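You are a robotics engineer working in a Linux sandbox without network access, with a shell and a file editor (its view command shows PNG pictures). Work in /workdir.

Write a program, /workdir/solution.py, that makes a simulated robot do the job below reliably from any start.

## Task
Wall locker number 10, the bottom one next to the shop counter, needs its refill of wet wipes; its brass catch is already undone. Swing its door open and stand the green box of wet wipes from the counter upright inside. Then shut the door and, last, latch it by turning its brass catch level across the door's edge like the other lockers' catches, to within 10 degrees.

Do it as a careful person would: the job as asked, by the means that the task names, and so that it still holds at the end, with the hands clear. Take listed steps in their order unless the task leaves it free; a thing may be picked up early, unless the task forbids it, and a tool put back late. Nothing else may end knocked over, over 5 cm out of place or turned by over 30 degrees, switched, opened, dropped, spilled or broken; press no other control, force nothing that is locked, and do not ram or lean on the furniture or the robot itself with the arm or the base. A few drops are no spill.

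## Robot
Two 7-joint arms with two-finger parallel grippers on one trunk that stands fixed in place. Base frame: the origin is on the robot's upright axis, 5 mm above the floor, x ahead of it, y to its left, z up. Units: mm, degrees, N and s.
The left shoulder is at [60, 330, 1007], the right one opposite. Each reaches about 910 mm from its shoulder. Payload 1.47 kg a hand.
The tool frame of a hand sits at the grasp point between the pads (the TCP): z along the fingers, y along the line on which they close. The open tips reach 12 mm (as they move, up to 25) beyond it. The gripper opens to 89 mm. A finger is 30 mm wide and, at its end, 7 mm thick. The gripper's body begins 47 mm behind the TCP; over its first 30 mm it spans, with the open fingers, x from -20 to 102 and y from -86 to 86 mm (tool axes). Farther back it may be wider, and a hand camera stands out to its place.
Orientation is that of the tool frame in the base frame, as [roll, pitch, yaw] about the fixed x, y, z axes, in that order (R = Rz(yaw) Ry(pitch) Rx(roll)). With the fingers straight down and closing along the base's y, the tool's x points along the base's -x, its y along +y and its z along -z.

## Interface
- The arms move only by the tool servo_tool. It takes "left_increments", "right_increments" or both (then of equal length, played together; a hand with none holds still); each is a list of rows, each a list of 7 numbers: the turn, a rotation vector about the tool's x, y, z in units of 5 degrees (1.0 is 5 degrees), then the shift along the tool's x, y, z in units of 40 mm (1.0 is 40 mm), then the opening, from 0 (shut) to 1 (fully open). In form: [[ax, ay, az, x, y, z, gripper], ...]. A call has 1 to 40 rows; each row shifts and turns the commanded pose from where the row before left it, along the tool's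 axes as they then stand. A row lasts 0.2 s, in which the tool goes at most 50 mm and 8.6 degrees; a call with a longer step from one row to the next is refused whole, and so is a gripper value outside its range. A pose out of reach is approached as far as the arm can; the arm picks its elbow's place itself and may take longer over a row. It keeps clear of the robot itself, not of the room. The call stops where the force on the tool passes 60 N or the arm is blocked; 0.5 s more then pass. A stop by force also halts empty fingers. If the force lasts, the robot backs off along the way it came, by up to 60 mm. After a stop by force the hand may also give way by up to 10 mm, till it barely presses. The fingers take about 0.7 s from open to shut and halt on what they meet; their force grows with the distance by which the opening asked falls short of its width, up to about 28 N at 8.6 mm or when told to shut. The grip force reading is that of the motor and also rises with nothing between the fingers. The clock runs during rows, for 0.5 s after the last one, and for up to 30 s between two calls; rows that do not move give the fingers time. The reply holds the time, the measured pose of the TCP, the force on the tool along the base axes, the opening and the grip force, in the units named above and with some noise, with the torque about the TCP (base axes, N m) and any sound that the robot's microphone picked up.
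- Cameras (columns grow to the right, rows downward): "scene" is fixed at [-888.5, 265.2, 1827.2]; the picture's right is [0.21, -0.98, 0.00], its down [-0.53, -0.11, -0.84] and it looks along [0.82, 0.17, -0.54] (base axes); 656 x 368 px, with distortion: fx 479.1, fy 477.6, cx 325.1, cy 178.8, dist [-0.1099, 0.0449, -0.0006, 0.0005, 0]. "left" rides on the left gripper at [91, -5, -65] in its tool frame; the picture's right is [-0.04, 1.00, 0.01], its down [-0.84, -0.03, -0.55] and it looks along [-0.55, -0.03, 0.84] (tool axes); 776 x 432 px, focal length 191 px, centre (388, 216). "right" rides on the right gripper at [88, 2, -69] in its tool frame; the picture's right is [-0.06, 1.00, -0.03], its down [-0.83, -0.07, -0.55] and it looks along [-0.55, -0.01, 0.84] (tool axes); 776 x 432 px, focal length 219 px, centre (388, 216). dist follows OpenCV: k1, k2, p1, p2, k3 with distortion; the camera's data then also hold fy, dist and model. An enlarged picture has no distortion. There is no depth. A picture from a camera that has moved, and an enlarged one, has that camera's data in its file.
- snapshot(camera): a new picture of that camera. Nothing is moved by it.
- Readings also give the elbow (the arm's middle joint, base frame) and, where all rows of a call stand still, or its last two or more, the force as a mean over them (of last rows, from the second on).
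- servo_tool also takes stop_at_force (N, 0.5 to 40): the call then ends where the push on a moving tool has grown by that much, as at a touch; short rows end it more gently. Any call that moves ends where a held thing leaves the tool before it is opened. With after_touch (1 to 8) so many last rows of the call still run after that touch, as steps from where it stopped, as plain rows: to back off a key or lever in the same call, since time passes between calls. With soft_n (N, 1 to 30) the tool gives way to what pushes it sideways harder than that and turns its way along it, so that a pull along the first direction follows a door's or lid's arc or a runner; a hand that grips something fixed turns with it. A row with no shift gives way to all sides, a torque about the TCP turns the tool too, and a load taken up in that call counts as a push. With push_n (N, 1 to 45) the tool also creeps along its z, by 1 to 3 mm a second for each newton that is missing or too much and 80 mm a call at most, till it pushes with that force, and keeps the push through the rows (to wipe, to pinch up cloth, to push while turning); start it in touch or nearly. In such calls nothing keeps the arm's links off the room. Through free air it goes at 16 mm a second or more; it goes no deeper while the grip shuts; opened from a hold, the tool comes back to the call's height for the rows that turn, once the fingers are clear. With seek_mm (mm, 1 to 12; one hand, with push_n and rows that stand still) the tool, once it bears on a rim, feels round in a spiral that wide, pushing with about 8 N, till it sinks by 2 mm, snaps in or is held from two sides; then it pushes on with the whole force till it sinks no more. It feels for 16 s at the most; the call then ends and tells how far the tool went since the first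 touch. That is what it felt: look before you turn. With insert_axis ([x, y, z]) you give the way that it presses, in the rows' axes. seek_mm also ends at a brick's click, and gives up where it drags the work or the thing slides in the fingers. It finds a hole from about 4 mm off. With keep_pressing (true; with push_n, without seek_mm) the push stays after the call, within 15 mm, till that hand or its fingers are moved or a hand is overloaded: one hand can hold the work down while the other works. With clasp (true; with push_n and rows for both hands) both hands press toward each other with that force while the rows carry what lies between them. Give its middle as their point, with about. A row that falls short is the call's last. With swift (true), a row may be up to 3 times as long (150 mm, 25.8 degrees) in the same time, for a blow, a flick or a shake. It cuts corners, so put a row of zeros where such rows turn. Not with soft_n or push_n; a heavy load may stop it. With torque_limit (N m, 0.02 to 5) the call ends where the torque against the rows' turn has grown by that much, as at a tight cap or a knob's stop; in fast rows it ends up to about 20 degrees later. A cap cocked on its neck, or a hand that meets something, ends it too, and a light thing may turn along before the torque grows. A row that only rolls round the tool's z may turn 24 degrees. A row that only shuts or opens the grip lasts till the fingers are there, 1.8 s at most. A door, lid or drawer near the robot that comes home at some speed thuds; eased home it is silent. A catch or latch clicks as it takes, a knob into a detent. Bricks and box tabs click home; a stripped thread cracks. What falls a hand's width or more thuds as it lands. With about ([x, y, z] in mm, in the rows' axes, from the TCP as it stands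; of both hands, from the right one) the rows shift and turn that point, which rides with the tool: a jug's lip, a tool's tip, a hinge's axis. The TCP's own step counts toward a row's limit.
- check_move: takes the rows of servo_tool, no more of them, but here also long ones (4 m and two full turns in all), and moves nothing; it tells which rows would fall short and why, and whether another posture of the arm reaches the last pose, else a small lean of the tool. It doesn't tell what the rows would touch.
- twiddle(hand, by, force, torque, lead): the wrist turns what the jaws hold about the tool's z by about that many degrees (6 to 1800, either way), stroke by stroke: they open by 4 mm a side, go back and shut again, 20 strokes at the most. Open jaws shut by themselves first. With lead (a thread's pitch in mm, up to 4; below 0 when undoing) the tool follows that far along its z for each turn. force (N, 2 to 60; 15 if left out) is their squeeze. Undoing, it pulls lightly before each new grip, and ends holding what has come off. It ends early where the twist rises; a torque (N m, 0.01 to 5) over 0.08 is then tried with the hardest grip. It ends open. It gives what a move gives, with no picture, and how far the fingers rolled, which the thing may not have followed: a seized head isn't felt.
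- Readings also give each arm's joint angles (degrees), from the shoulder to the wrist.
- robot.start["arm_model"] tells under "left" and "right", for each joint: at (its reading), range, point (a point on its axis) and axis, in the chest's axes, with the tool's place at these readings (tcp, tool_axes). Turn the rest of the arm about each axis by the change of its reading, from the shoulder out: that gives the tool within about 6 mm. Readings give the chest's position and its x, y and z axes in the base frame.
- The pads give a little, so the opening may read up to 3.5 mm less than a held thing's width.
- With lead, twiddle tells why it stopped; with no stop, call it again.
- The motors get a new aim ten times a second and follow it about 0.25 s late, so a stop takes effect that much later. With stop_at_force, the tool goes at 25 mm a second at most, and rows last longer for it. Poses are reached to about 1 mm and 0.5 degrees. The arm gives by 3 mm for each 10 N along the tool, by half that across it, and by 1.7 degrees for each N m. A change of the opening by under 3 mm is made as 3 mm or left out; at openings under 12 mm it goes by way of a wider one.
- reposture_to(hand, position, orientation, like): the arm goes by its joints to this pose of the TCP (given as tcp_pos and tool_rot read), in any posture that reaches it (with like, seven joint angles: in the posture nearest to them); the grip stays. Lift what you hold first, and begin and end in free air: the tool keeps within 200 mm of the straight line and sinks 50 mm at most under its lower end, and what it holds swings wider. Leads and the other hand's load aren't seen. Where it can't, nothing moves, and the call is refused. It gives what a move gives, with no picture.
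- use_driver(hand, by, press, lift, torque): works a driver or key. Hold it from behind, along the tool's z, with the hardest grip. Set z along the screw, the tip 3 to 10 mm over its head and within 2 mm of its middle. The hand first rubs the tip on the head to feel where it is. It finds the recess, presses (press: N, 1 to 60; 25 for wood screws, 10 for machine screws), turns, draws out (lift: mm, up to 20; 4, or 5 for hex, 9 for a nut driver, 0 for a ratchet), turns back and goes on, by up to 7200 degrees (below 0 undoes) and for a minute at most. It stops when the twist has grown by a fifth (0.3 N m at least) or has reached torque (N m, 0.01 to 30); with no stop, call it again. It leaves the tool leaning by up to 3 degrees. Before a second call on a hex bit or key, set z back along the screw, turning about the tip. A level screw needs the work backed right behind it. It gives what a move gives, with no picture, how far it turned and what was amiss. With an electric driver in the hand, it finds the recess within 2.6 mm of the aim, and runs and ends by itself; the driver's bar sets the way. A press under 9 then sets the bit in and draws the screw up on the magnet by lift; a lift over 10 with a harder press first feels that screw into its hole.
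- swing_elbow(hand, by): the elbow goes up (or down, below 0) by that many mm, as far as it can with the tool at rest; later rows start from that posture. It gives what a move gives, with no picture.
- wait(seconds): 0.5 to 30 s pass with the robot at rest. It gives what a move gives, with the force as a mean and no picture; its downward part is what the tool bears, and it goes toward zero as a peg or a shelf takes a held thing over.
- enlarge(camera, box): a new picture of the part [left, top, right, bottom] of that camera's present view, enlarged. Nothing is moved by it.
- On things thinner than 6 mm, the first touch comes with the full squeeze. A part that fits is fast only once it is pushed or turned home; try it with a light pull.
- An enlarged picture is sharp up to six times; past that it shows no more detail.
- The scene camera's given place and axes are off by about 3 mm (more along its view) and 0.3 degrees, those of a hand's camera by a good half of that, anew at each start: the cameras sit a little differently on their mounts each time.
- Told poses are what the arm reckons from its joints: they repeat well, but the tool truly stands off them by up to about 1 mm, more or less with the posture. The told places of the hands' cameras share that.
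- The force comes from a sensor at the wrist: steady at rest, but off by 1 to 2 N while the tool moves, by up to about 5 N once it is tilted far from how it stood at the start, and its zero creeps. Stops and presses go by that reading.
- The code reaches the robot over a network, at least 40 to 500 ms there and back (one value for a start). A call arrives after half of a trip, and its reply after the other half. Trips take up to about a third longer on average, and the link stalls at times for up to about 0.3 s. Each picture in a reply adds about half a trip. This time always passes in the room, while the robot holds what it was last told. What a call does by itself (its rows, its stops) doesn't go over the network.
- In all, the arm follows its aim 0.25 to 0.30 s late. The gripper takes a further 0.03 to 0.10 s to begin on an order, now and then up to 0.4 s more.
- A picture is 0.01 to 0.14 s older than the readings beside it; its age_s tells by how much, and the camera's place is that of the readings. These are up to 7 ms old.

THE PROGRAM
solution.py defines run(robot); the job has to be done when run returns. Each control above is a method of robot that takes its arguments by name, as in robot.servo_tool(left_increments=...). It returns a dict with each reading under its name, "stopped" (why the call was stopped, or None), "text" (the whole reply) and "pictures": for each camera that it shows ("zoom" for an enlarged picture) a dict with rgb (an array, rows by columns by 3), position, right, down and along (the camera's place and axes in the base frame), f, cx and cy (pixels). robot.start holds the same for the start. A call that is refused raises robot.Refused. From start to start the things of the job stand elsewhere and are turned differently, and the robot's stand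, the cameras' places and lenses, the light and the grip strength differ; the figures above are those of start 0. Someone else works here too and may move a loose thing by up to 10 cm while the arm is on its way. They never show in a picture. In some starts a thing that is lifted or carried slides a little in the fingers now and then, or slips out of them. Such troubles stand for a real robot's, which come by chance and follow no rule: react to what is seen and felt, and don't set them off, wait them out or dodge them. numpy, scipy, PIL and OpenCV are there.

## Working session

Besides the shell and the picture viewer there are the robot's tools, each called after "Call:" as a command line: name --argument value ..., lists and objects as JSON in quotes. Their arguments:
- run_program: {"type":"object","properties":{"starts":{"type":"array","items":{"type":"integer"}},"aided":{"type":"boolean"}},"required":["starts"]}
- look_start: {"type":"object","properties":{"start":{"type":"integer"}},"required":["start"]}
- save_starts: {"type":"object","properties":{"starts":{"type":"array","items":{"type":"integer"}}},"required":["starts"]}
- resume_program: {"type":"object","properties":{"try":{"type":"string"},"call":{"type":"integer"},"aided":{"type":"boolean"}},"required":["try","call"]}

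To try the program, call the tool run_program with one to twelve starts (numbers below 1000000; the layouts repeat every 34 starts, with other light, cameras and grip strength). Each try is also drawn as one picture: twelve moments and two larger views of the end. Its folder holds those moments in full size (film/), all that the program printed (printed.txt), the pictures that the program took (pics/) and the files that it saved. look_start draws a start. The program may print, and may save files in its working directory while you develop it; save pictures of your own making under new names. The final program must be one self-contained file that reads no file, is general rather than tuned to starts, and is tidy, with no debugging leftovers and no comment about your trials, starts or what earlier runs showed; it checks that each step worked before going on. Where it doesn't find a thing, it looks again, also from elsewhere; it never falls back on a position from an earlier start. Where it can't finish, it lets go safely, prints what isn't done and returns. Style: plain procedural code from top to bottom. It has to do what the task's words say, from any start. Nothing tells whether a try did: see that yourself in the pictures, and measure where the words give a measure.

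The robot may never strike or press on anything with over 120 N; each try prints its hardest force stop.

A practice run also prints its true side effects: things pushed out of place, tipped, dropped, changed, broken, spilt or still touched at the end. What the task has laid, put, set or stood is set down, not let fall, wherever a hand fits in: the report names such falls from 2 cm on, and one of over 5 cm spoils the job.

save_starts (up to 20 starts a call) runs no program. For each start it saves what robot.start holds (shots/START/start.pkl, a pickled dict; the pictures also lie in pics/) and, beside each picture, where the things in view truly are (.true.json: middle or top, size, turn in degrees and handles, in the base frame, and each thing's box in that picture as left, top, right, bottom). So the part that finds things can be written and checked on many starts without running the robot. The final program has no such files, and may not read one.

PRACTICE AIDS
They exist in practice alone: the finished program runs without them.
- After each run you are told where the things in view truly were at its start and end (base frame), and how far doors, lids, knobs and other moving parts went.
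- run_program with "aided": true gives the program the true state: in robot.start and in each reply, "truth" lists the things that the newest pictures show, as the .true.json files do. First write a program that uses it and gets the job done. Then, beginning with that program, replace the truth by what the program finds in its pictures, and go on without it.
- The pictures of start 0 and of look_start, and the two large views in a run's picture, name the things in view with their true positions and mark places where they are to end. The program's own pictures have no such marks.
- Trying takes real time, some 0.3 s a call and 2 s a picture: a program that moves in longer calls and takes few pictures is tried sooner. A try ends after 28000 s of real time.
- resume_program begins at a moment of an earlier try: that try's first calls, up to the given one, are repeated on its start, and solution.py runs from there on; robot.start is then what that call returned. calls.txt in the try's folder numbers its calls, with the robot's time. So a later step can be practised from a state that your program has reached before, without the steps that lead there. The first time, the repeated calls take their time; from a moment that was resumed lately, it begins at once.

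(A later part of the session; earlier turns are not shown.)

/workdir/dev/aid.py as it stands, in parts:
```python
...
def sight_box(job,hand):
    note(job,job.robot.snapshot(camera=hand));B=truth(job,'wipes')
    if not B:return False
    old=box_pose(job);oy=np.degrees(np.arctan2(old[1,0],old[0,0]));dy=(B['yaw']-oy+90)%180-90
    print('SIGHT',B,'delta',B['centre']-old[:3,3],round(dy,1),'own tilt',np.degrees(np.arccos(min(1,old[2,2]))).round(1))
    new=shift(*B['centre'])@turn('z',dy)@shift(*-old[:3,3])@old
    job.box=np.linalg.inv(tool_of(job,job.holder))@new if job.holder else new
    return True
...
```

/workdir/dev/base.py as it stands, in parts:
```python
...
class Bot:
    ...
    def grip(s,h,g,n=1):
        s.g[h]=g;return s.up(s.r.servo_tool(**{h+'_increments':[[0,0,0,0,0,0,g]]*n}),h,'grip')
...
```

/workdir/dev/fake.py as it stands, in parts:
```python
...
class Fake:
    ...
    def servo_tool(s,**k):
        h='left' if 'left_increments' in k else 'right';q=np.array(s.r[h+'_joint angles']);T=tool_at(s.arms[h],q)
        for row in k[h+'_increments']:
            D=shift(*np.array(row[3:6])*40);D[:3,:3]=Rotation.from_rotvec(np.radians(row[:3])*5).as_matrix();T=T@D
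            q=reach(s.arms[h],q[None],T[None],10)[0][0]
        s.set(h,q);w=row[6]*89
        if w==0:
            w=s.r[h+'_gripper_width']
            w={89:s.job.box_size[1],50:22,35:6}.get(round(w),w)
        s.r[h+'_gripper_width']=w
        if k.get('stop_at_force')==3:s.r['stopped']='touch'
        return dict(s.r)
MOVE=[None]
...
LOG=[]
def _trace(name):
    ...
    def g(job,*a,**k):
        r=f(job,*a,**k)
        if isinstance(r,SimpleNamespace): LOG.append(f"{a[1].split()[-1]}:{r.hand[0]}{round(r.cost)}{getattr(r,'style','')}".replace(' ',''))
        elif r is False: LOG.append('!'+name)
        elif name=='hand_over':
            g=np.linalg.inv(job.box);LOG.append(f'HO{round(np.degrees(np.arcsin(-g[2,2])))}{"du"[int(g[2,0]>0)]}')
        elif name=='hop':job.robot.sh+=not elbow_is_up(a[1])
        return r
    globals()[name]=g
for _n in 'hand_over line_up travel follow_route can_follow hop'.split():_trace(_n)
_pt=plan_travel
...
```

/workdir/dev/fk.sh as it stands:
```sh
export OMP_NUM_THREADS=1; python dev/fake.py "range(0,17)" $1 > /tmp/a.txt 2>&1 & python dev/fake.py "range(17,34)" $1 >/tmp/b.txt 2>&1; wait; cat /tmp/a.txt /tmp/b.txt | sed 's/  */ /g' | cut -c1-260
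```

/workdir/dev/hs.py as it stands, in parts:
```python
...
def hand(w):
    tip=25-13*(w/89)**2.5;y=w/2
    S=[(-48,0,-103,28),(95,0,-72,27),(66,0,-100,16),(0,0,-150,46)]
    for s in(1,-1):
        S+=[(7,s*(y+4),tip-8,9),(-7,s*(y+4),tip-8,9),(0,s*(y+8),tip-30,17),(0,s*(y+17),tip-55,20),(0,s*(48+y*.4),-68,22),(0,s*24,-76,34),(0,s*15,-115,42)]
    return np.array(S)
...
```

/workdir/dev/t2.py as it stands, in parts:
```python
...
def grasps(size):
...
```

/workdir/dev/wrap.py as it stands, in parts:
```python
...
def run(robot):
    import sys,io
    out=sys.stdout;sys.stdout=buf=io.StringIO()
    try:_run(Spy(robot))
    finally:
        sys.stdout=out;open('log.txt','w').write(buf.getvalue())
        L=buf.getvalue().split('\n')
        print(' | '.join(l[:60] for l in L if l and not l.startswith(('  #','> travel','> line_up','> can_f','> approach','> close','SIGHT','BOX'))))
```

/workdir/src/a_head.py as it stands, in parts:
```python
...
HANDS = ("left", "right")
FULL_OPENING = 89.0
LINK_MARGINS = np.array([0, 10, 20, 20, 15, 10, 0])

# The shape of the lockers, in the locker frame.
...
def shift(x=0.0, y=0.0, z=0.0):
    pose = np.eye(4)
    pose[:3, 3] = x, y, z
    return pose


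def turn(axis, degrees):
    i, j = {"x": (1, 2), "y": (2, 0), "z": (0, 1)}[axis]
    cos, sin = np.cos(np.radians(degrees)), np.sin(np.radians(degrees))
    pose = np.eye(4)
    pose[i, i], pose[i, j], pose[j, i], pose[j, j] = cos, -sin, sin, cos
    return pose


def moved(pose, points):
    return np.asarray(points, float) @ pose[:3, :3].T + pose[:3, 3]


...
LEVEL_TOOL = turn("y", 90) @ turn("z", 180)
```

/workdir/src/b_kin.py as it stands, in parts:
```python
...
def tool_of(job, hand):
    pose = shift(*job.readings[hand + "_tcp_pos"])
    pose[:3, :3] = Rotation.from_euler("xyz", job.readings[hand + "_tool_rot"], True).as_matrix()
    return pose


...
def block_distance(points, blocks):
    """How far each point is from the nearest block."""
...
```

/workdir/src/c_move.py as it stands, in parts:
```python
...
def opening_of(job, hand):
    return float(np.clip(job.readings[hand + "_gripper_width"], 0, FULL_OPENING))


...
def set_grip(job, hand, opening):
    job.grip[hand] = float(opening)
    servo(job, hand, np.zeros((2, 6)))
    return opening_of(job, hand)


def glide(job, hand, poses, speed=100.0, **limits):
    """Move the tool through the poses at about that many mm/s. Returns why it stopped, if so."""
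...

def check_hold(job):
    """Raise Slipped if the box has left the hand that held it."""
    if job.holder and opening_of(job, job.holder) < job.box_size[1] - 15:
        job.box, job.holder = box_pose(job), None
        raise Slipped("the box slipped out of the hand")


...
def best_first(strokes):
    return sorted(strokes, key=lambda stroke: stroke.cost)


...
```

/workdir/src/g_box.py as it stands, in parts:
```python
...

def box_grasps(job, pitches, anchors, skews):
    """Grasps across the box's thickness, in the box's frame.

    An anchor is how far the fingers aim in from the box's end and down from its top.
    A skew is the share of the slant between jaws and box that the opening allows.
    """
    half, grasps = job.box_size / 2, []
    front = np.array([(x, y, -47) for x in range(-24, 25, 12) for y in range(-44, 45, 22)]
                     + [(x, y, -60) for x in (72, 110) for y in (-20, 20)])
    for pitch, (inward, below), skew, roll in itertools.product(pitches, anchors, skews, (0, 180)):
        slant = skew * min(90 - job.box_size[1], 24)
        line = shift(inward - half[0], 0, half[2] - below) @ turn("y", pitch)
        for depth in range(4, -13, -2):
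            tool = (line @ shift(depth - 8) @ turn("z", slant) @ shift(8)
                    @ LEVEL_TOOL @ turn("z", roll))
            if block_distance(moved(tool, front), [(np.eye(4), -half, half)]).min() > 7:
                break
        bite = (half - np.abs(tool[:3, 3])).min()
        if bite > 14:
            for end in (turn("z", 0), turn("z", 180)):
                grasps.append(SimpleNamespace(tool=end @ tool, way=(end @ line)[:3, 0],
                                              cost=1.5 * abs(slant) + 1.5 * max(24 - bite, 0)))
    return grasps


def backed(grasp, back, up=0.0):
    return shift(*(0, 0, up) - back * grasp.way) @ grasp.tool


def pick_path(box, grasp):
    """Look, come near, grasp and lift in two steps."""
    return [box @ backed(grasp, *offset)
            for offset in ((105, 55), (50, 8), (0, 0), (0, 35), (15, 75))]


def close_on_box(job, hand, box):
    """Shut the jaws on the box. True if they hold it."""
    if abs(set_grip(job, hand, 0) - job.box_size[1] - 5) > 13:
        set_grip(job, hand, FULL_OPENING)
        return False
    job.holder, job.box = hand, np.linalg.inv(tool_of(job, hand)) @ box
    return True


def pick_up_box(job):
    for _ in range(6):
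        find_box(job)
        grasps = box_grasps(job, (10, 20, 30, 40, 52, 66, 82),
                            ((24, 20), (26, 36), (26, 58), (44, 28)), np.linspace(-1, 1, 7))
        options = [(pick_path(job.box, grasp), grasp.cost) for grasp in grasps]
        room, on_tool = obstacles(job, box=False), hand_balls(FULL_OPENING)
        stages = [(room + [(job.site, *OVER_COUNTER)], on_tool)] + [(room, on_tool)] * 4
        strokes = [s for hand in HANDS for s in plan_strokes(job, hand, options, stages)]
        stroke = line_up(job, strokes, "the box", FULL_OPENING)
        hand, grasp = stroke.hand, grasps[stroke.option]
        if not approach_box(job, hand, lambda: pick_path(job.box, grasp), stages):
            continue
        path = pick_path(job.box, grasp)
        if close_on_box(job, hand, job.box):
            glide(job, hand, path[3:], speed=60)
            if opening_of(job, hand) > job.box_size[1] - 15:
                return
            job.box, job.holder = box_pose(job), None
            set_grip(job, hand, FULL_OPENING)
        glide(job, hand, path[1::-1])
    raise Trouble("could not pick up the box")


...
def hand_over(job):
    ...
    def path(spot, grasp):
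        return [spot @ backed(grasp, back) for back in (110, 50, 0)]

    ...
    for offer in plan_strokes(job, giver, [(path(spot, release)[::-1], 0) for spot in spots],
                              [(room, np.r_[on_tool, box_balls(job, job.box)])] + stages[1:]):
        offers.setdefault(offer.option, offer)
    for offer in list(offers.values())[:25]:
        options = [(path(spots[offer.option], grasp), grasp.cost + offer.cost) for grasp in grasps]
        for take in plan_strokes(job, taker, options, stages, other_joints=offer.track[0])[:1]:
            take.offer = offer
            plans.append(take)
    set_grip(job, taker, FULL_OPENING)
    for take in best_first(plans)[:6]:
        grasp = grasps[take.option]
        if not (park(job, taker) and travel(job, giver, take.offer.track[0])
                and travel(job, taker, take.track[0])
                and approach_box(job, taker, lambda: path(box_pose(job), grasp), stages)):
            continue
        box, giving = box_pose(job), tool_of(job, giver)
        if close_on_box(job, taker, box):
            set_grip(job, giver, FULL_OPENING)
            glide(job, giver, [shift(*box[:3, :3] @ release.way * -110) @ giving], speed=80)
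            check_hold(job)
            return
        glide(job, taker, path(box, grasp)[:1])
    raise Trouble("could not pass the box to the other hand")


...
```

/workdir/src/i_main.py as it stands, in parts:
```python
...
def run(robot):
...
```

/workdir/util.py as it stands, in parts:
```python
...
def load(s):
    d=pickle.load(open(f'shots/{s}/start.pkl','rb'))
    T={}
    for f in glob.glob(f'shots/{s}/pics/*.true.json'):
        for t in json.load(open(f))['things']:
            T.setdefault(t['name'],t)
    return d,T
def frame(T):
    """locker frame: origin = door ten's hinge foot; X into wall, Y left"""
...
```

```bash
cd /workdir && python - <<'EOF'
import re
p='src/c_move.py';s=open(p).read()
s=s.replace('''def check_hold(job):
    """Raise Slipped if the box has left the hand that held it."""
    if job.holder and opening_of(job, job.holder) < job.box_size[1] - 15:
''','''def squeeze(job, hand):
    """Close the jaws step by step till they press lightly; a full grip would crush the box."""
    for _ in range(30):
        dent = job.box_size[1] - opening_of(job, hand)
        if dent > 9:
            break
        if job.readings[hand + "_grip_force"] > (HOLD_FORCE if dent < 4 else LEAST_HOLD_FORCE):
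            return True
        set_grip(job, hand, min(opening_of(job, hand) - 3.1, job.grip[hand] - 0.5))
    return False


def check_hold(job):
    """Tighten a grip that has gone slack. Raises Slipped if the box has left the hand."""
    if (job.holder and job.readings[job.holder + "_grip_force"] < LEAST_HOLD_FORCE
            and not squeeze(job, job.holder)):
''')
open(p,'w').write(s)
p='src/a_head.py';s=open(p).read()
s=s.replace("FULL_OPENING = 89.0\n","FULL_OPENING = 89.0\nHOLD_FORCE, LEAST_HOLD_FORCE = 9.5, 7.0\n")
open(p,'w').write(s)
p='src/g_box.py';s=open(p).read()
s=s.replace('''                grasps.append(SimpleNamespace(tool=end @ tool, way=(end @ line)[:3, 0],
''','''                grasps.append(SimpleNamespace(tool=end @ tool, way=(end @ line)[:3, 0], slant=slant,
''')
a=s.index('def pick_path');b=s.index('def pick_up_box')
s=s[:a]+'''def swivelled(pose, angle):
    """The pose turned about the upright line through it."""
    return shift(*pose[:3, 3]) @ turn("z", angle) @ shift(*-pose[:3, 3]) @ pose


def pick_path(box, grasp):
    """Look, come near, grasp, turn the box square to the jaws and lift it in two steps."""
    return [box @ pose for pose in (backed(grasp, 105, 55), backed(grasp, 50, 8), grasp.tool,
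                                    swivelled(grasp.tool, -grasp.slant / 2),
                                    backed(grasp, 0, 35), backed(grasp, 15, 75))]


def take_hold(job, hand, box):
    """Note that the box now sits squarely between the jaws of this hand."""
    held = np.linalg.inv(tool_of(job, hand)) @ box
    squaring = np.eye(4)
    squaring[:3, :3] = Rotation.from_rotvec(
        np.cross(held[:3, 1], (0, np.sign(held[1, 1]), 0))).as_matrix()
    job.holder, job.box = hand, squaring @ held
    job.box[1, 3] = 0


def grip_squarely(job, hand, slant):
    """Grip the standing box. Where it jams at a slant, turn it on the spot and grip again."""
    tool = tool_of(job, hand)
    for _ in range(5):
        if not squeeze(job, hand):
            return False
        excess = opening_of(job, hand) - job.box_size[1]
        if excess < 2 or not slant:
            break
        angle = np.sign(slant) * min(1.3 * excess, abs(slant) / 2)
        glide(job, hand, [shift(z=2) @ swivelled(tool, -angle)], speed=40)
        set_grip(job, hand, FULL_OPENING)
        glide(job, hand, [tool], speed=60)
    return excess < 5 and squeeze(job, hand)


'''+s[b:]
s=s.replace("[(room, on_tool)] * 4\n","[(room, on_tool)] * 5\n")
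a=s.index('        if close_on_box(job, hand, job.box):');b=s.index('        glide(job, hand, path[1::-1])')
s=s[:a]+'''        if grip_squarely(job, hand, grasp.slant):
            take_hold(job, hand, job.box)
            for pose in (shift(z=6) @ path[2], *path[4:]):
                glide(job, hand, [pose], speed=50)
                check_hold(job)
            return
        set_grip(job, hand, FULL_OPENING)
'''+s[b:]
s=s.replace('''        if close_on_box(job, taker, box):
''','''        if squeeze(job, taker):
            take_hold(job, taker, box)
''').replace('''        glide(job, taker, path(box, grasp)[:1])
''','''        set_grip(job, taker, FULL_OPENING)
        glide(job, taker, path(box, grasp)[:1])
''')
open(p,'w').write(s)
p='dev/fake.py';s=open(p).read()
s=s.replace('''        s.r[h+'_gripper_width']=w
''','''        s.r[h+'_grip_force']=0
        if 55<w<89 and w<s.job.box_size[1]:s.r[h+'_grip_force']=3*(s.job.box_size[1]-w);w=s.job.box_size[1]
        s.r[h+'_gripper_width']=w
''').replace("""        elif name=='hop':""","""        elif name=='grip_squarely':LOG.append(f'sl{a[1]:.0f}')
        elif name=='hop':""").replace("can_follow hop'","can_follow hop grip_squarely'")
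open(p,'w').write(s)
p='dev/wrap.py';s=open(p).read()
s=s.replace("close_on_box","grip_squarely").replace("'> close'","'> grip'")
open(p,'w').write(s)
p='dev/aid.py';s=open(p).read()
s=s.replace('''    job.box=np.linalg.inv(tool_of(job,job.holder))@new''','''    if job.holder:
        up=shift(*B['centre'])@turn('z',oy+dy);g=np.linalg.inv(up)@tool_of(job,job.holder);c=[up@turn('y',sg*B['tilt']) for sg in (1,-1)]
        own=np.degrees(np.arccos(min(1,old[2,2])))
        if abs(own-B['tilt'])>2:new=c[int(g[0,3]>0)];print('TILTED',B['tilt'])
    job.box=np.linalg.inv(tool_of(job,job.holder))@new''')
open(p,'w').write(s)
EOF
bash dev/fk.sh
```

```text
0 box:l10 sl0 HO30u knob:l49(90,50,0) HO30d locker:l40 knob:l48(180,50,50) !travel catch:l66 Done hops 46+21 4s
1 box:l12 sl0 HO20d knob:l33(120,25,25) locker:r22 knob:l32(330,-25,-25) catch:l20 Done hops 54+0 3s
2 box:l27 sl0 HO10d knob:l34(0,-25,-25) HO20d locker:l17 knob:l33(150,25,25) catch:l22 Done hops 56+0 3s
3 box:l13 sl0 HO10d knob:l33(300,-25,-25) HO20d locker:l15 knob:l33(150,25,25) catch:l22 Done hops 56+0 4s
4 box:l19 sl0 HO30d knob:l45(270,-25,25) locker:r8 knob:l46(270,25,-25) catch:l23 Done hops 51+0 3s
5 box:r22 sl-5 knob:l47(270,-25,25) HO10d locker:l73 knob:l48(270,25,-25) catch:l23 Done hops 37+3 3s
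6 box:r37 sl-14 HO10d knob:r54(270,-25,25) HO20d locker:r15 knob:r65(270,25,-25) !can_follow*6 !travel*10 catch:r63 Done hops 58+93 4s
7 box:l11 sl0 HO20u knob:l33(120,25,25) HO20d locker:l14 knob:l33(180,25,25) catch:l22 Done hops 53+0 4s
8 box:r49 sl15 HO10u knob:r60(270,-25,50) HO20d locker:r12 knob:r61(270,50,-25) catch:r30 Done hops 55+0 3s
9 found no clear way to the box Not done hops 0+0 0s
10 box:r11 sl0 HO20u knob:r56(180,50,50) HO30d locker:r21 knob:r52(180,50,50) !travel*3 catch:r53 Done hops 44+31 5s
11 box:l9 sl0 HO30d knob:l47(270,-25,25) locker:r9 knob:l46(270,25,-25) catch:l23 Done hops 57+0 4s
12 box:l39 sl14 HO20d knob:l45(270,-25,25) locker:r8 knob:l46(270,25,-25) catch:l24 Done hops 48+0 3s
13 box:l9 sl0 HO30u knob:l31(180,25,25) HO20d locker:l16 knob:l35(150,25,25) catch:l23 Done hops 54+0 5s
14 box:l8 sl0 HO20d knob:l38(270,-25,0) locker:r8 knob:l37(270,0,-25) catch:l22 Done hops 55+0 4s
15 box:l13 sl0 HO20d knob:l45(270,-25,25) locker:r8 knob:l46(270,25,-25) catch:l23 Done hops 49+0 3s
16 box:r14 sl0 knob:l47(270,-25,25) HO10u HO20d locker:r11 knob:l46(270,25,-25) catch:l25 Done hops 54+0 4s
17 box:l9 sl0 HO30u knob:l33(330,-25,-25) HO20d locker:l17 knob:l34(150,25,25) catch:l22 Done hops 44+0 4s
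18 box:r10 sl0 knob:l36(180,25,25) HO20d locker:l16 knob:l35(0,-25,-25) catch:l20 Done hops 60+0 5s
19 box:l12 sl0 HO20d knob:l33(120,25,25) HO20d locker:l14 knob:l33(180,25,25) catch:l21 Done hops 49+0 4s
20 box:r10 sl0 HO30u knob:r62(270,0,50) HO20d locker:r12 knob:r80(270,50,-25) catch:r26 Done hops 40+0 3s
21 box:l9 sl0 HO20d knob:l45(90,25,-25) locker:r8 knob:l37(210,25,25) catch:l20 Done hops 56+0 5s
22 box:l12 sl0 HO10u knob:l40(330,-25,-25) HO10u locker:l18 knob:l39(150,25,25) catch:l21 Done hops 45+0 4s
23 box:l11 sl0 HO20u knob:l37(150,50,50) HO20d locker:l15 knob:l35(180,25,25) catch:l26 Done hops 59+0 4s
24 box:r11 sl0 HO10u knob:r61(270,-25,50) HO20d locker:r12 knob:r60(270,50,-25) catch:r29 Done hops 47+0 3s
25 box:l10 sl0 HO30d knob:l37(90,25,0) locker:r8 knob:l30(0,-25,-25) catch:l19 Done hops 49+0 3s
26 box:l11 sl0 HO20d knob:l45(270,-25,25) locker:r9 knob:l46(270,25,-25) catch:l23 Done hops 49+0 3s
27 box:l12 sl0 HO20d knob:l50(270,-25,25) locker:r8 knob:l51(270,25,-25) catch:r25 Done hops 64+0 4s
28 box:l39 sl-15 HO30d knob:l40(120,25,0) locker:r9 knob:l33(0,-25,-25) catch:l21 Done hops 50+0 3s
29 box:l11 sl0 HO30u knob:l35(180,25,25) HO20d locker:l14 knob:l33(150,25,25) catch:l23 Done hops 56+0 5s
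30 box:l13 sl0 HO20d knob:l35(300,-25,-25) locker:r31 knob:l29(300,-25,-25) catch:l21 Done hops 40+0 3s
31 box:l15 sl0 HO20d knob:l33(0,-25,-25) locker:r8 knob:l31(0,-25,-25) catch:l20 Done hops 44+0 3s
32 box:l16 sl0 HO30d knob:l39(300,-25,0) locker:r8 knob:l32(0,-25,-25) catch:l20 Done hops 39+0 3s
33 box:l16 sl0 HO30d knob:l45(270,-25,25) locker:r8 knob:l46(270,25,-25) catch:l22 Done hops 51+0 3s
```

```bash
cd /workdir && python - <<'EOF'
p='src/g_box.py';s=open(p).read()
a=s.index('def box_grasps');b=s.index('def backed')
s=s[:a]+'''def box_grasps(job, pitches, anchors, slants):
    """Grasps across the box's thickness, in the box's frame.

    An anchor is how far the fingers aim in from the box's end and down from its top.
    A slant turns the jaws against the box about the upright, as far as their opening allows.
    """
    half, grasps = job.box_size / 2, []
    palm = np.array([(x, y, -47) for x in range(-24, 25, 12) for y in range(-44, 45, 22)]
                    + [(x, y, -60) for x in (72, 110) for y in (-20, 20)])
    finger = np.array([(x, 0, z) for x in (-15, 15) for z in range(-45, 13, 3)])
    for pitch, (inward, below), slant, roll in itertools.product(pitches, anchors, slants,
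                                                                 (0, 180)):
        line = shift(inward - half[0], 0, half[2] - below) @ turn("y", pitch)
        for depth in range(4, -13, -2):
            square = line @ shift(depth) @ LEVEL_TOOL @ turn("z", roll)
            beside = moved(square, finger)
            overlap = beside[(np.abs(beside) < half + 2).all(1), 0]
            middle = (overlap.min() + overlap.max()) / 2
            tool = shift(middle) @ turn("z", slant) @ shift(-middle) @ square
            if block_distance(moved(tool, palm), [(np.eye(4), -half, half)]).min() > 7:
                break
        span = np.abs(turn("z", slant)[1, :2]) @ (np.ptp(overlap), job.box_size[1])
        bite = (half - np.abs(square[:3, 3])).min()
        if bite > 14 and span < FULL_OPENING - 5:
            cost = 1.5 * abs(slant) + 1.5 * max(24 - bite, 0) + 2 * max(span - 78, 0)
            grasps += [SimpleNamespace(tool=end @ tool, way=(end @ line)[:3, 0], slant=slant,
                                       cost=cost) for end in (turn("z", 0), turn("z", 180))]
    return grasps


'''+s[b:]
s=s.replace("(44, 28)), np.linspace(-1, 1, 7))","(44, 28)),\n                            (0, 7, -7, 14, -14, 21, -21, 28, -28))")
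open(p,'w').write(s)
EOF
bash dev/fk.sh | grep -v sl0; bash dev/fk.sh 1 | grep -v sl0;  bash dev/fk.sh 2 | grep -v sl0
```

```text
5 box:r28 sl-7 knob:l47(270,-25,25) HO10d locker:l42 knob:l48(270,25,-25) catch:l23 Done hops 45+0 3s
6 found no clear way to the box Not done hops 0+0 0s
8 box:r62 sl21 HO20u knob:r60(270,-25,50) HO20d locker:r12 knob:r61(270,50,-25) catch:r30 Done hops 50+0 3s
9 found no clear way to the box Not done hops 0+0 0s
12 box:l49 sl7 HO20d knob:l45(270,-25,25) locker:r8 knob:l46(270,25,-25) catch:l24 Done hops 50+0 3s
28 found no clear way to the box Not done hops 0+0 0s
 go_to_start l [-18 -75 -3 161 122 -43 60.] [-144 -94 11 171 84 105 99.] gaps [29.1 17.6] noroom [29.9 29.9] other [ 90 -19 -46 87 -149 -66 -52.]
 !travel 
 go_to_start l [-18 -75 -3 161 122 -43 60.] [-144 -94 11 171 84 105 99.] gaps [29.1 17.6] noroom [29.9 29.9] other [ 20 -20 0 70 0 130 -124.]
 !travel*3 found no clear way to the open locker Not done hops 51+41 5s
8 box:r48 sl14 HO10u knob:r61(270,-25,50) HO20d locker:r12 knob:r61(270,50,-25) catch:r31 Done hops 61+0 4s
9 found no clear way to the box Not done hops 0+0 0s
18 box:l50 sl-14 HO20d knob:l38(150,25,25) locker:r8 knob:l32(0,-25,-25) catch:l20 Done hops 72+0 4s
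20 box:r31 sl-7 HO30u knob:r62(270,0,50) HO20d locker:r11 knob:r71(270,50,0) catch:r29 Done hops 41+0 3s
5 box:r43 sl-7 knob:l47(270,-25,25) locker:r15 knob:l47(270,25,-25) catch:l23 Done hops 45+0 2s
9 found no clear way to the box Not done hops 0+0 0s
12 box:l49 sl7 HO20d knob:l45(270,-25,25) locker:r8 knob:l46(270,25,-25) catch:l24 Done hops 49+0 3s
13 box:l33 sl-7 HO30u knob:l37(270,-25,0) HO20d locker:l16 knob:l35(150,25,25) catch:l22 Done hops 45+0 4s
16 box:r61 sl-21 knob:l47(270,-25,25) HO30u HO20d locker:r11 knob:l46(270,25,-25) catch:l25 Done hops 59+0 3s
```

```bash
cd /workdir && cat dev/off.py dev/t2.py | head -50; cat > /tmp/l.py <<'EOF'
import sys;sys.path[:0]=['/workdir','/workdir/dev']
from fake import *
for n in range(34):
    st,T=util.load(n);o,R,a=util.frame(T);S=np.linalg.inv(shift(*o)@turn('z',a));B=T['wet wipes box'];c=moved(S,B['centre'])
    out=[]
    for h,sg in (('l',1),('r',-1)):
        sh=moved(S,(60,330*sg,1007));d=c-sh;out.append(f"{h} d{np.linalg.norm(d):.0f} rel{(B['yaw']-a-np.degrees(np.arctan2(d[1],d[0]))+90)%180-90:.0f}")
    print(n,round(a),c,round((B['yaw']-a+90)%180-90),B['size'],*out)
EOF
python /tmp/l.py
```

```text
import sys,time;sys.path[:0]=['/workdir','/workdir/dev']
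import util,glob
exec(''.join(open(f).read() for f in sorted(glob.glob('/workdir/src/*.py'))))
np.set_printoptions(precision=1,suppress=True,linewidth=220)
def mk(s):
    d,T=util.load(s);o,R,a=util.frame(T);B=T['wet wipes box']
    job=SimpleNamespace(readings=dict(d),arms={h:build_arm(d,h) for h in HANDS},site=shift(*o)@turn('z',a),door=0,random=np.random.default_rng(0),box=shift(*B['centre'])@turn('z',B['yaw']),box_size=np.array(B['size']),a=a,T=T)
    job.parking={h:plan_parking(job,h) for h in HANDS}
    return job
from off import *
PALM=np.array([(x,y,-47) for x in (-24,-12,0,12,24) for y in (-45,-22,0,22,45)]+[(x,y,-60) for x in (72,110) for y in (-20,20)],float)
def grasps(size):
    half=size/2;G=[];I=[];block=[(np.eye(4),-half,half)]
    most=25-(size[1]-65)
    for pitch,(inward,below),roll,skew in itertools.product((10,20,30,40,52,66,82),((24,20),(26,36),(26,58),(56,28)),(0,180),np.linspace(-most,most,7)):
        line=shift(inward-half[0],0,half[2]-below)@turn('y',pitch)
        for depth in range(4,-13,-4):
            g=line@shift(depth-8)@turn('z',skew)@shift(8)@LEVEL_TOOL@turn('z',roll)
            if block_distance(moved(g,PALM),block).min()>7:
                if (half-abs(g[:3,3])).min()>14:
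                    for end in (0,180):G.append(turn('z',end)@g);I.append((end,pitch,roll,round(skew),below,round((half-abs(g[:3,3]))[[0,2]].min())))
                break
    return G,I
def pick(job,h,box,G,ks,door,tries=12):
    if not ks:return set()
    o=[([shift(z=60)@box@G[k]@shift(z=-100),shift(z=15)@box@G[k]@shift(z=-50),box@G[k],shift(z=35)@box@G[k],shift(z=70)@box@G[k]@shift(z=-15)],0) for k in ks]
    return {ks[p.option] for p in plan_strokes(job,h,o,[(obstacles(job,door=door,box=False),hand_balls(89))]*5,tries=tries)}
if __name__=='__main__':
  rng=np.random.default_rng(0)
  for s in range(34):
    job=mk(s);t=time.time();out=[];sz=job.box_size
    G,I=grasps(sz);f=lambda S:f'{len(S)}@{min([abs(I[k][3]) for k in S],default="-")}'
    for h in HANDS: out.append(h[0]+' '+f(pick(job,h,job.box,G,list(range(len(G))),0)))
    t=time.time()-t
    b=np.linalg.inv(job.site)@job.box;n=0
    while n<4:
        a=rng.uniform(0,6.28);m=shift(*rng.uniform(40,100)*np.array([np.cos(a),np.sin(a)]))@b@turn('z',rng.uniform(-15,15));c=moved(m,corners(-sz/2,sz/2))
        if c[:,1].min()<115 or c[:,1].max()>(275 if c[:,0].max()>-215 else 360) or c[:,0].min()<-330: continue
        n+=1;out.append(f(pick(job,'left',job.site@m,G,list(range(len(G))),0)|pick(job,'right',job.site@m,G,list(range(len(G))),0)))
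    print(s,round(job.a),b[:2,3].round(),round((np.degrees(np.arctan2(b[1,0],b[0,0]))+45)%180-45),sz,len(G),*out,'%.1fs'%t,[round(np.linalg.norm(job.box[:2,3]-job.arms[h].points[1,:2])) for h in HANDS])
0 41 [-116.1  211.8  -94. ] 29 [124.0, 75.0, 124.0] l d533 rel-29 r d1187 rel-24
1 -2 [-247.6  207.8  -93. ] 74 [126.0, 65.0, 126.0] l d422 rel33 r d980 rel1
2 -2 [-78.7 217.4 -97. ] -6 [118.0, 71.0, 118.0] l d665 rel-38 r d1148 rel-68
3 6 [-94.3 169.9 -93. ] 7 [126.0, 70.0, 126.0] l d543 rel-23 r d1070 rel-53
4 -45 [-156.9  212.   -99. ] -15 [114.0, 69.0, 114.0] l d777 rel-45 r d877 rel89
5 -47 [-127.5  203.2  -97. ] -80 [118.0, 75.0, 118.0] l d818 rel70 r d889 rel25
6 -92 [-15.6 211.3 -98. ] -81 [117.0, 69.0, 117.0] l d1129 rel66 r d656 rel35
7 3 [-237.6  237.8 -101. ] 81 [112.0, 74.0, 112.0] l d496 rel32 r d1091 rel10
8 -88 [-120.4  219.7  -97. ] -7 [119.0, 67.0, 119.0] l d1073 rel-44 r d702 rel-81
9 -46 [-88.9 206.9 -97. ] -66 [119.0, 68.0, 119.0] l d848 rel87 r d890 rel42
10 -94 [-163.9  199.1 -100. ] -2 [112.0, 66.0, 112.0] l d1032 rel-37 r d578 rel-73
11 -46 [-128.8  182.9  -97. ] 39 [119.0, 71.0, 119.0] l d787 rel12 r d846 rel-36
12 -45 [-106.4  194.8  -98. ] -27 [117.0, 69.0, 117.0] l d831 rel-54 r d888 rel81
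13 0 [-131.4  206.7  -92. ] 79 [128.0, 67.0, 128.0] l d612 rel43 r d1132 rel15
14 -42 [-217.8  190.6  -96. ] -81 [119.0, 74.0, 119.0] l d644 rel71 r d806 rel18
15 -41 [ -5.  199.7 -92. ] 21 [128.0, 70.0, 128.0] l d901 rel-4 r d955 rel-45
16 -45 [-114.4  209.2  -92. ] 83 [128.0, 69.0, 128.0] l d846 rel56 r d904 rel11
17 -5 [-80.1 203.7 -92. ] 74 [128.0, 69.0, 128.0] l d652 rel40 r d1130 rel9
18 -41 [-13.4 187.5 -94. ] 46 [124.0, 72.0, 124.0] l d773 rel27 r d810 rel-23
19 4 [-121.1  185.6  -95. ] -2 [122.0, 72.0, 122.0] l d544 rel-35 r d1075 rel-64
20 -84 [-199.5  210.6  -92. ] -70 [128.0, 68.0, 128.0] l d981 rel71 r d696 rel29
21 -46 [-111.5  183.1  -93. ] 39 [126.0, 72.0, 126.0] l d749 rel9 r d854 rel-39
22 -3 [-112.6  205.2  -98. ] -85 [116.0, 66.0, 116.0] l d643 rel67 r d1097 rel34
23 5 [-207.6  180.5  -95. ] 85 [121.0, 74.0, 121.0] l d481 rel39 r d1076 rel16
24 -87 [-226.1  202.8  -92. ] 28 [128.0, 65.0, 128.0] l d1005 rel-10 r d668 rel-51
25 -46 [-263.5  279.4  -92. ] 88 [128.0, 69.0, 128.0] l d605 rel50 r d830 rel-2
26 -41 [-53.9 161.5 -93. ] 12 [126.0, 74.0, 126.0] l d845 rel-12 r d907 rel-56
27 -48 [-189.4  234.6  -92. ] 80 [128.0, 69.0, 128.0] l d832 rel48 r d911 rel3
28 -40 [-132.9  227.5  -96. ] -52 [120.0, 75.0, 120.0] l d650 rel-79 r d819 rel49
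29 2 [-114.5  197.8  -99. ] 59 [114.0, 75.0, 114.0] l d550 rel26 r d1073 rel-4
30 -4 [-190.5  218.9  -99. ] 44 [114.0, 69.0, 114.0] l d488 rel5 r d1022 rel-27
31 -45 [-178.8  225.4  -97. ] 9 [117.0, 70.0, 117.0] l d655 rel-18 r d778 rel-73
32 -40 [-51.3 209.1 -98. ] -3 [115.0, 75.0, 115.0] l d712 rel-27 r d823 rel-77
33 -43 [-63.5 213.  -99. ] 14 [114.0, 68.0, 114.0] l d849 rel-15 r d944 rel-58
```

```bash
cd /workdir && python - <<'EOF'
p='src/g_box.py';s=open(p).read()
a=s.index('def pick_path');b=s.index('def take_hold')
s=s[:a]+'''def pick_path(box, grasp):
    """Look, come near, grasp, turn the box square to the jaws and lift it in two steps."""
    steepness = -grasp.way[2]
    back = 110 - 45 * steepness
    return [box @ pose for pose in (backed(grasp, back, 72 - back * steepness),
                                    backed(grasp, 50, 8), grasp.tool,
                                    swivelled(grasp.tool, -grasp.slant / 2),
                                    backed(grasp, 0, 35), backed(grasp, 0, 70))]


'''+s[b:]
s=s.replace("(44, 28)),\n","(44, 28), (58, 26)),\n")
open(p,'w').write(s)
EOF
cat > dev/t6.py <<'EOF'
import sys;sys.path[:0]=['/workdir','/workdir/dev']
import fake
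from fake import *
class Stop(Exception):pass
def lu(job,strokes,*a):
    import inspect;g=inspect.stack()[1].frame.f_locals['grasps']
    if not strokes:raise Stop('NONE')
    b=best_first(strokes)[0];raise Stop(f"{len(strokes)}:{b.hand[0]}{b.cost:.0f}/s{g[b.option].slant}/p{np.degrees(np.arcsin(-g[b.option].way[2])):.0f}")
fake.line_up=lu
for n in eval(sys.argv[1]):
    out=[];t=time.time()
    for k in range(int(sys.argv[2])):
        MOVE[0]=np.random.default_rng(n*100+k) if k else None
        try:run(Fake(n))
        except Stop as e:out.append(str(e))
    print(n,*out,f'{time.time()-t:.0f}s',flush=True)
EOF
OMP_NUM_THREADS=1 python dev/t6.py "[4,5,6,8,9,10,12]" 8 > /tmp/a.txt & OMP_NUM_THREADS=1 python dev/t6.py "[15,16,18,20,26,28,32]" 8 >/tmp/b.txt; wait; cat /tmp/a.txt /tmp/b.txt; nproc
```

```text
4 672:l18/s0/p52 1173:l9/s0/p52 2372:l9/s0/p66 51:l70/s14/p30 1746:l9/s0/p66 904:l10/s0/p52 180:l38/s0/p40 991:l19/s0/p52 4s
5 615:r29/s-7/p30 NONE 1219:r12/s0/p20 2942:l6/s0/p20 NONE NONE NONE 2053:l6/s0/p20 4s
6 19:r19/s0/p82 NONE 154:r14/s0/p82 NONE NONE 813:r11/s0/p66 2023:r9/s0/p66 750:r11/s0/p66 5s
8 468:r49/s14/p40 624:r41/s14/p30 5:r119/s28/p52 835:r40/s14/p66 661:r40/s14/p40 NONE 98:r76/s14/p52 912:r28/s7/p30 4s
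9 NONE NONE 2123:r12/s0/p20 NONE NONE NONE NONE 428:r40/s-14/p30 3s
10 3190:r10/s0/p82 3296:r10/s0/p82 1297:r19/s0/p82 3850:r10/s0/p82 2682:r11/s0/p82 2518:r10/s0/p82 2154:r12/s0/p82 11:r84/s28/p52 9s
12 120:l51/s7/p30 NONE NONE NONE 50:l71/s21/p30 NONE 118:l47/s14/p30 NONE 2s
15 522:l15/s0/p30 17:l79/s14/p20 NONE 1123:l10/s0/p52 NONE NONE 1228:l14/s0/p40 NONE 3s
16 1889:r16/s0/p30 5097:l6/s0/p30 6:r87/s-28/p20 356:r31/s0/p20 4269:l6/s0/p20 4719:l7/s0/p20 3742:r11/s0/p30 4705:l7/s0/p20 10s
18 4238:l8/s0/p66 NONE 495:l41/s-7/p40 511:l34/s-7/p40 4946:l6/s0/p66 NONE 2007:l13/s0/p52 4117:l7/s0/p66 7s
20 2921:r6/s0/p66 1950:r7/s0/p66 2291:r9/s0/p66 3922:r7/s0/p66 3939:r7/s0/p66 3979:r7/s0/p66 1266:r7/s0/p66 2763:r7/s0/p66 10s
26 771:l12/s0/p40 77:l42/s0/p20 70:l39/s0/p20 569:l12/s0/p40 812:l10/s0/p52 616:l13/s0/p40 344:l27/s0/p40 635:l10/s0/p40 3s
28 300:l19/s0/p66 763:l8/s0/p66 4179:l8/s0/p82 2053:l8/s0/p66 NONE 2400:l8/s0/p66 2236:l8/s0/p66 1068:l8/s0/p66 6s
32 1181:l14/s0/p66 112:l44/s-7/p52 1498:l9/s0/p66 1676:l9/s0/p66 1631:l9/s0/p66 1449:l14/s0/p82 1626:l9/s0/p82 883:l9/s0/p66 4s
2
```

```bash
cd /workdir && sed -i 's/way=(end @ line)\[:3, 0\]/way=(end @ tool)[:3, 2]/' src/g_box.py && OMP_NUM_THREADS=1 python dev/t6.py "[4,5,6,8,9,10,12]" 8 > /tmp/a.txt & cd /workdir; sleep 1; OMP_NUM_THREADS=1 python dev/t6.py "[15,16,18,20,26,28,32]" 8 >/tmp/b.txt; wait; cat /tmp/a.txt /tmp/b.txt
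```

```text
4 664:l18/s0/p52 1137:l9/s0/p52 2369:l9/s0/p66 50:l69/s14/p30 1726:l9/s0/p66 915:l10/s0/p52 180:l38/s0/p40 993:l19/s0/p52 4s
5 576:r28/s-7/p20 15:r99/s-28/p10 1332:r12/s0/p20 2949:l6/s0/p20 121:r68/s-21/p10 NONE 73:r73/s-21/p10 1986:l6/s0/p20 4s
6 43:r34/s0/p82 NONE 201:r11/s0/p82 NONE NONE 965:r10/s0/p82 1959:r9/s0/p66 889:r12/s0/p82 5s
8 495:r44/s14/p52 745:r37/s14/p52 4:r120/s28/p52 984:r35/s14/p66 758:r37/s14/p52 NONE 105:r68/s14/p52 942:r26/s7/p40 3s
9 NONE NONE 2030:r12/s0/p20 NONE NONE NONE NONE 593:r37/s-14/p10 3s
10 3166:r10/s0/p82 3319:r10/s0/p82 1259:r19/s0/p82 3696:r10/s0/p82 2603:r11/s0/p82 2472:r10/s0/p82 2106:r12/s0/p82 11:r84/s28/p52 8s
12 119:l52/s7/p30 NONE NONE NONE 51:l71/s21/p30 NONE 116:l48/s14/p30 NONE 2s
15 592:l15/s0/p30 39:l61/s14/p20 NONE 1107:l10/s0/p52 NONE NONE 1191:l14/s0/p40 NONE 3s
16 1792:r16/s0/p30 4861:l6/s0/p30 179:r50/s-14/p20 296:r29/s0/p20 4126:l6/s0/p20 4545:l7/s0/p20 3524:r11/s0/p30 4493:l7/s0/p20 9s
18 4139:l8/s0/p66 116:l67/s-21/p10 800:l35/s-7/p10 843:l34/s-7/p40 5082:l6/s0/p66 133:l62/s-21/p10 1686:l13/s0/p52 3993:l7/s0/p66 7s
20 2762:r7/s0/p66 1883:r7/s0/p66 2217:r9/s0/p66 3720:r7/s0/p66 3747:r7/s0/p66 3933:r8/s0/p66 1360:r7/s0/p66 2664:r7/s0/p66 9s
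26 836:l12/s0/p40 75:l42/s0/p20 99:l41/s0/p20 567:l12/s0/p40 820:l10/s0/p52 632:l13/s0/p40 346:l27/s0/p40 632:l10/s0/p40 3s
28 305:l19/s0/p66 757:l8/s0/p66 4128:l8/s0/p82 2027:l8/s0/p66 NONE 2511:l8/s0/p66 2290:l8/s0/p66 1104:l8/s0/p66 6s
32 1177:l14/s0/p66 110:l44/s-7/p52 1504:l9/s0/p66 1699:l9/s0/p66 1631:l9/s0/p66 1451:l14/s0/p82 1667:l9/s0/p82 880:l9/s0/p66 4s
```

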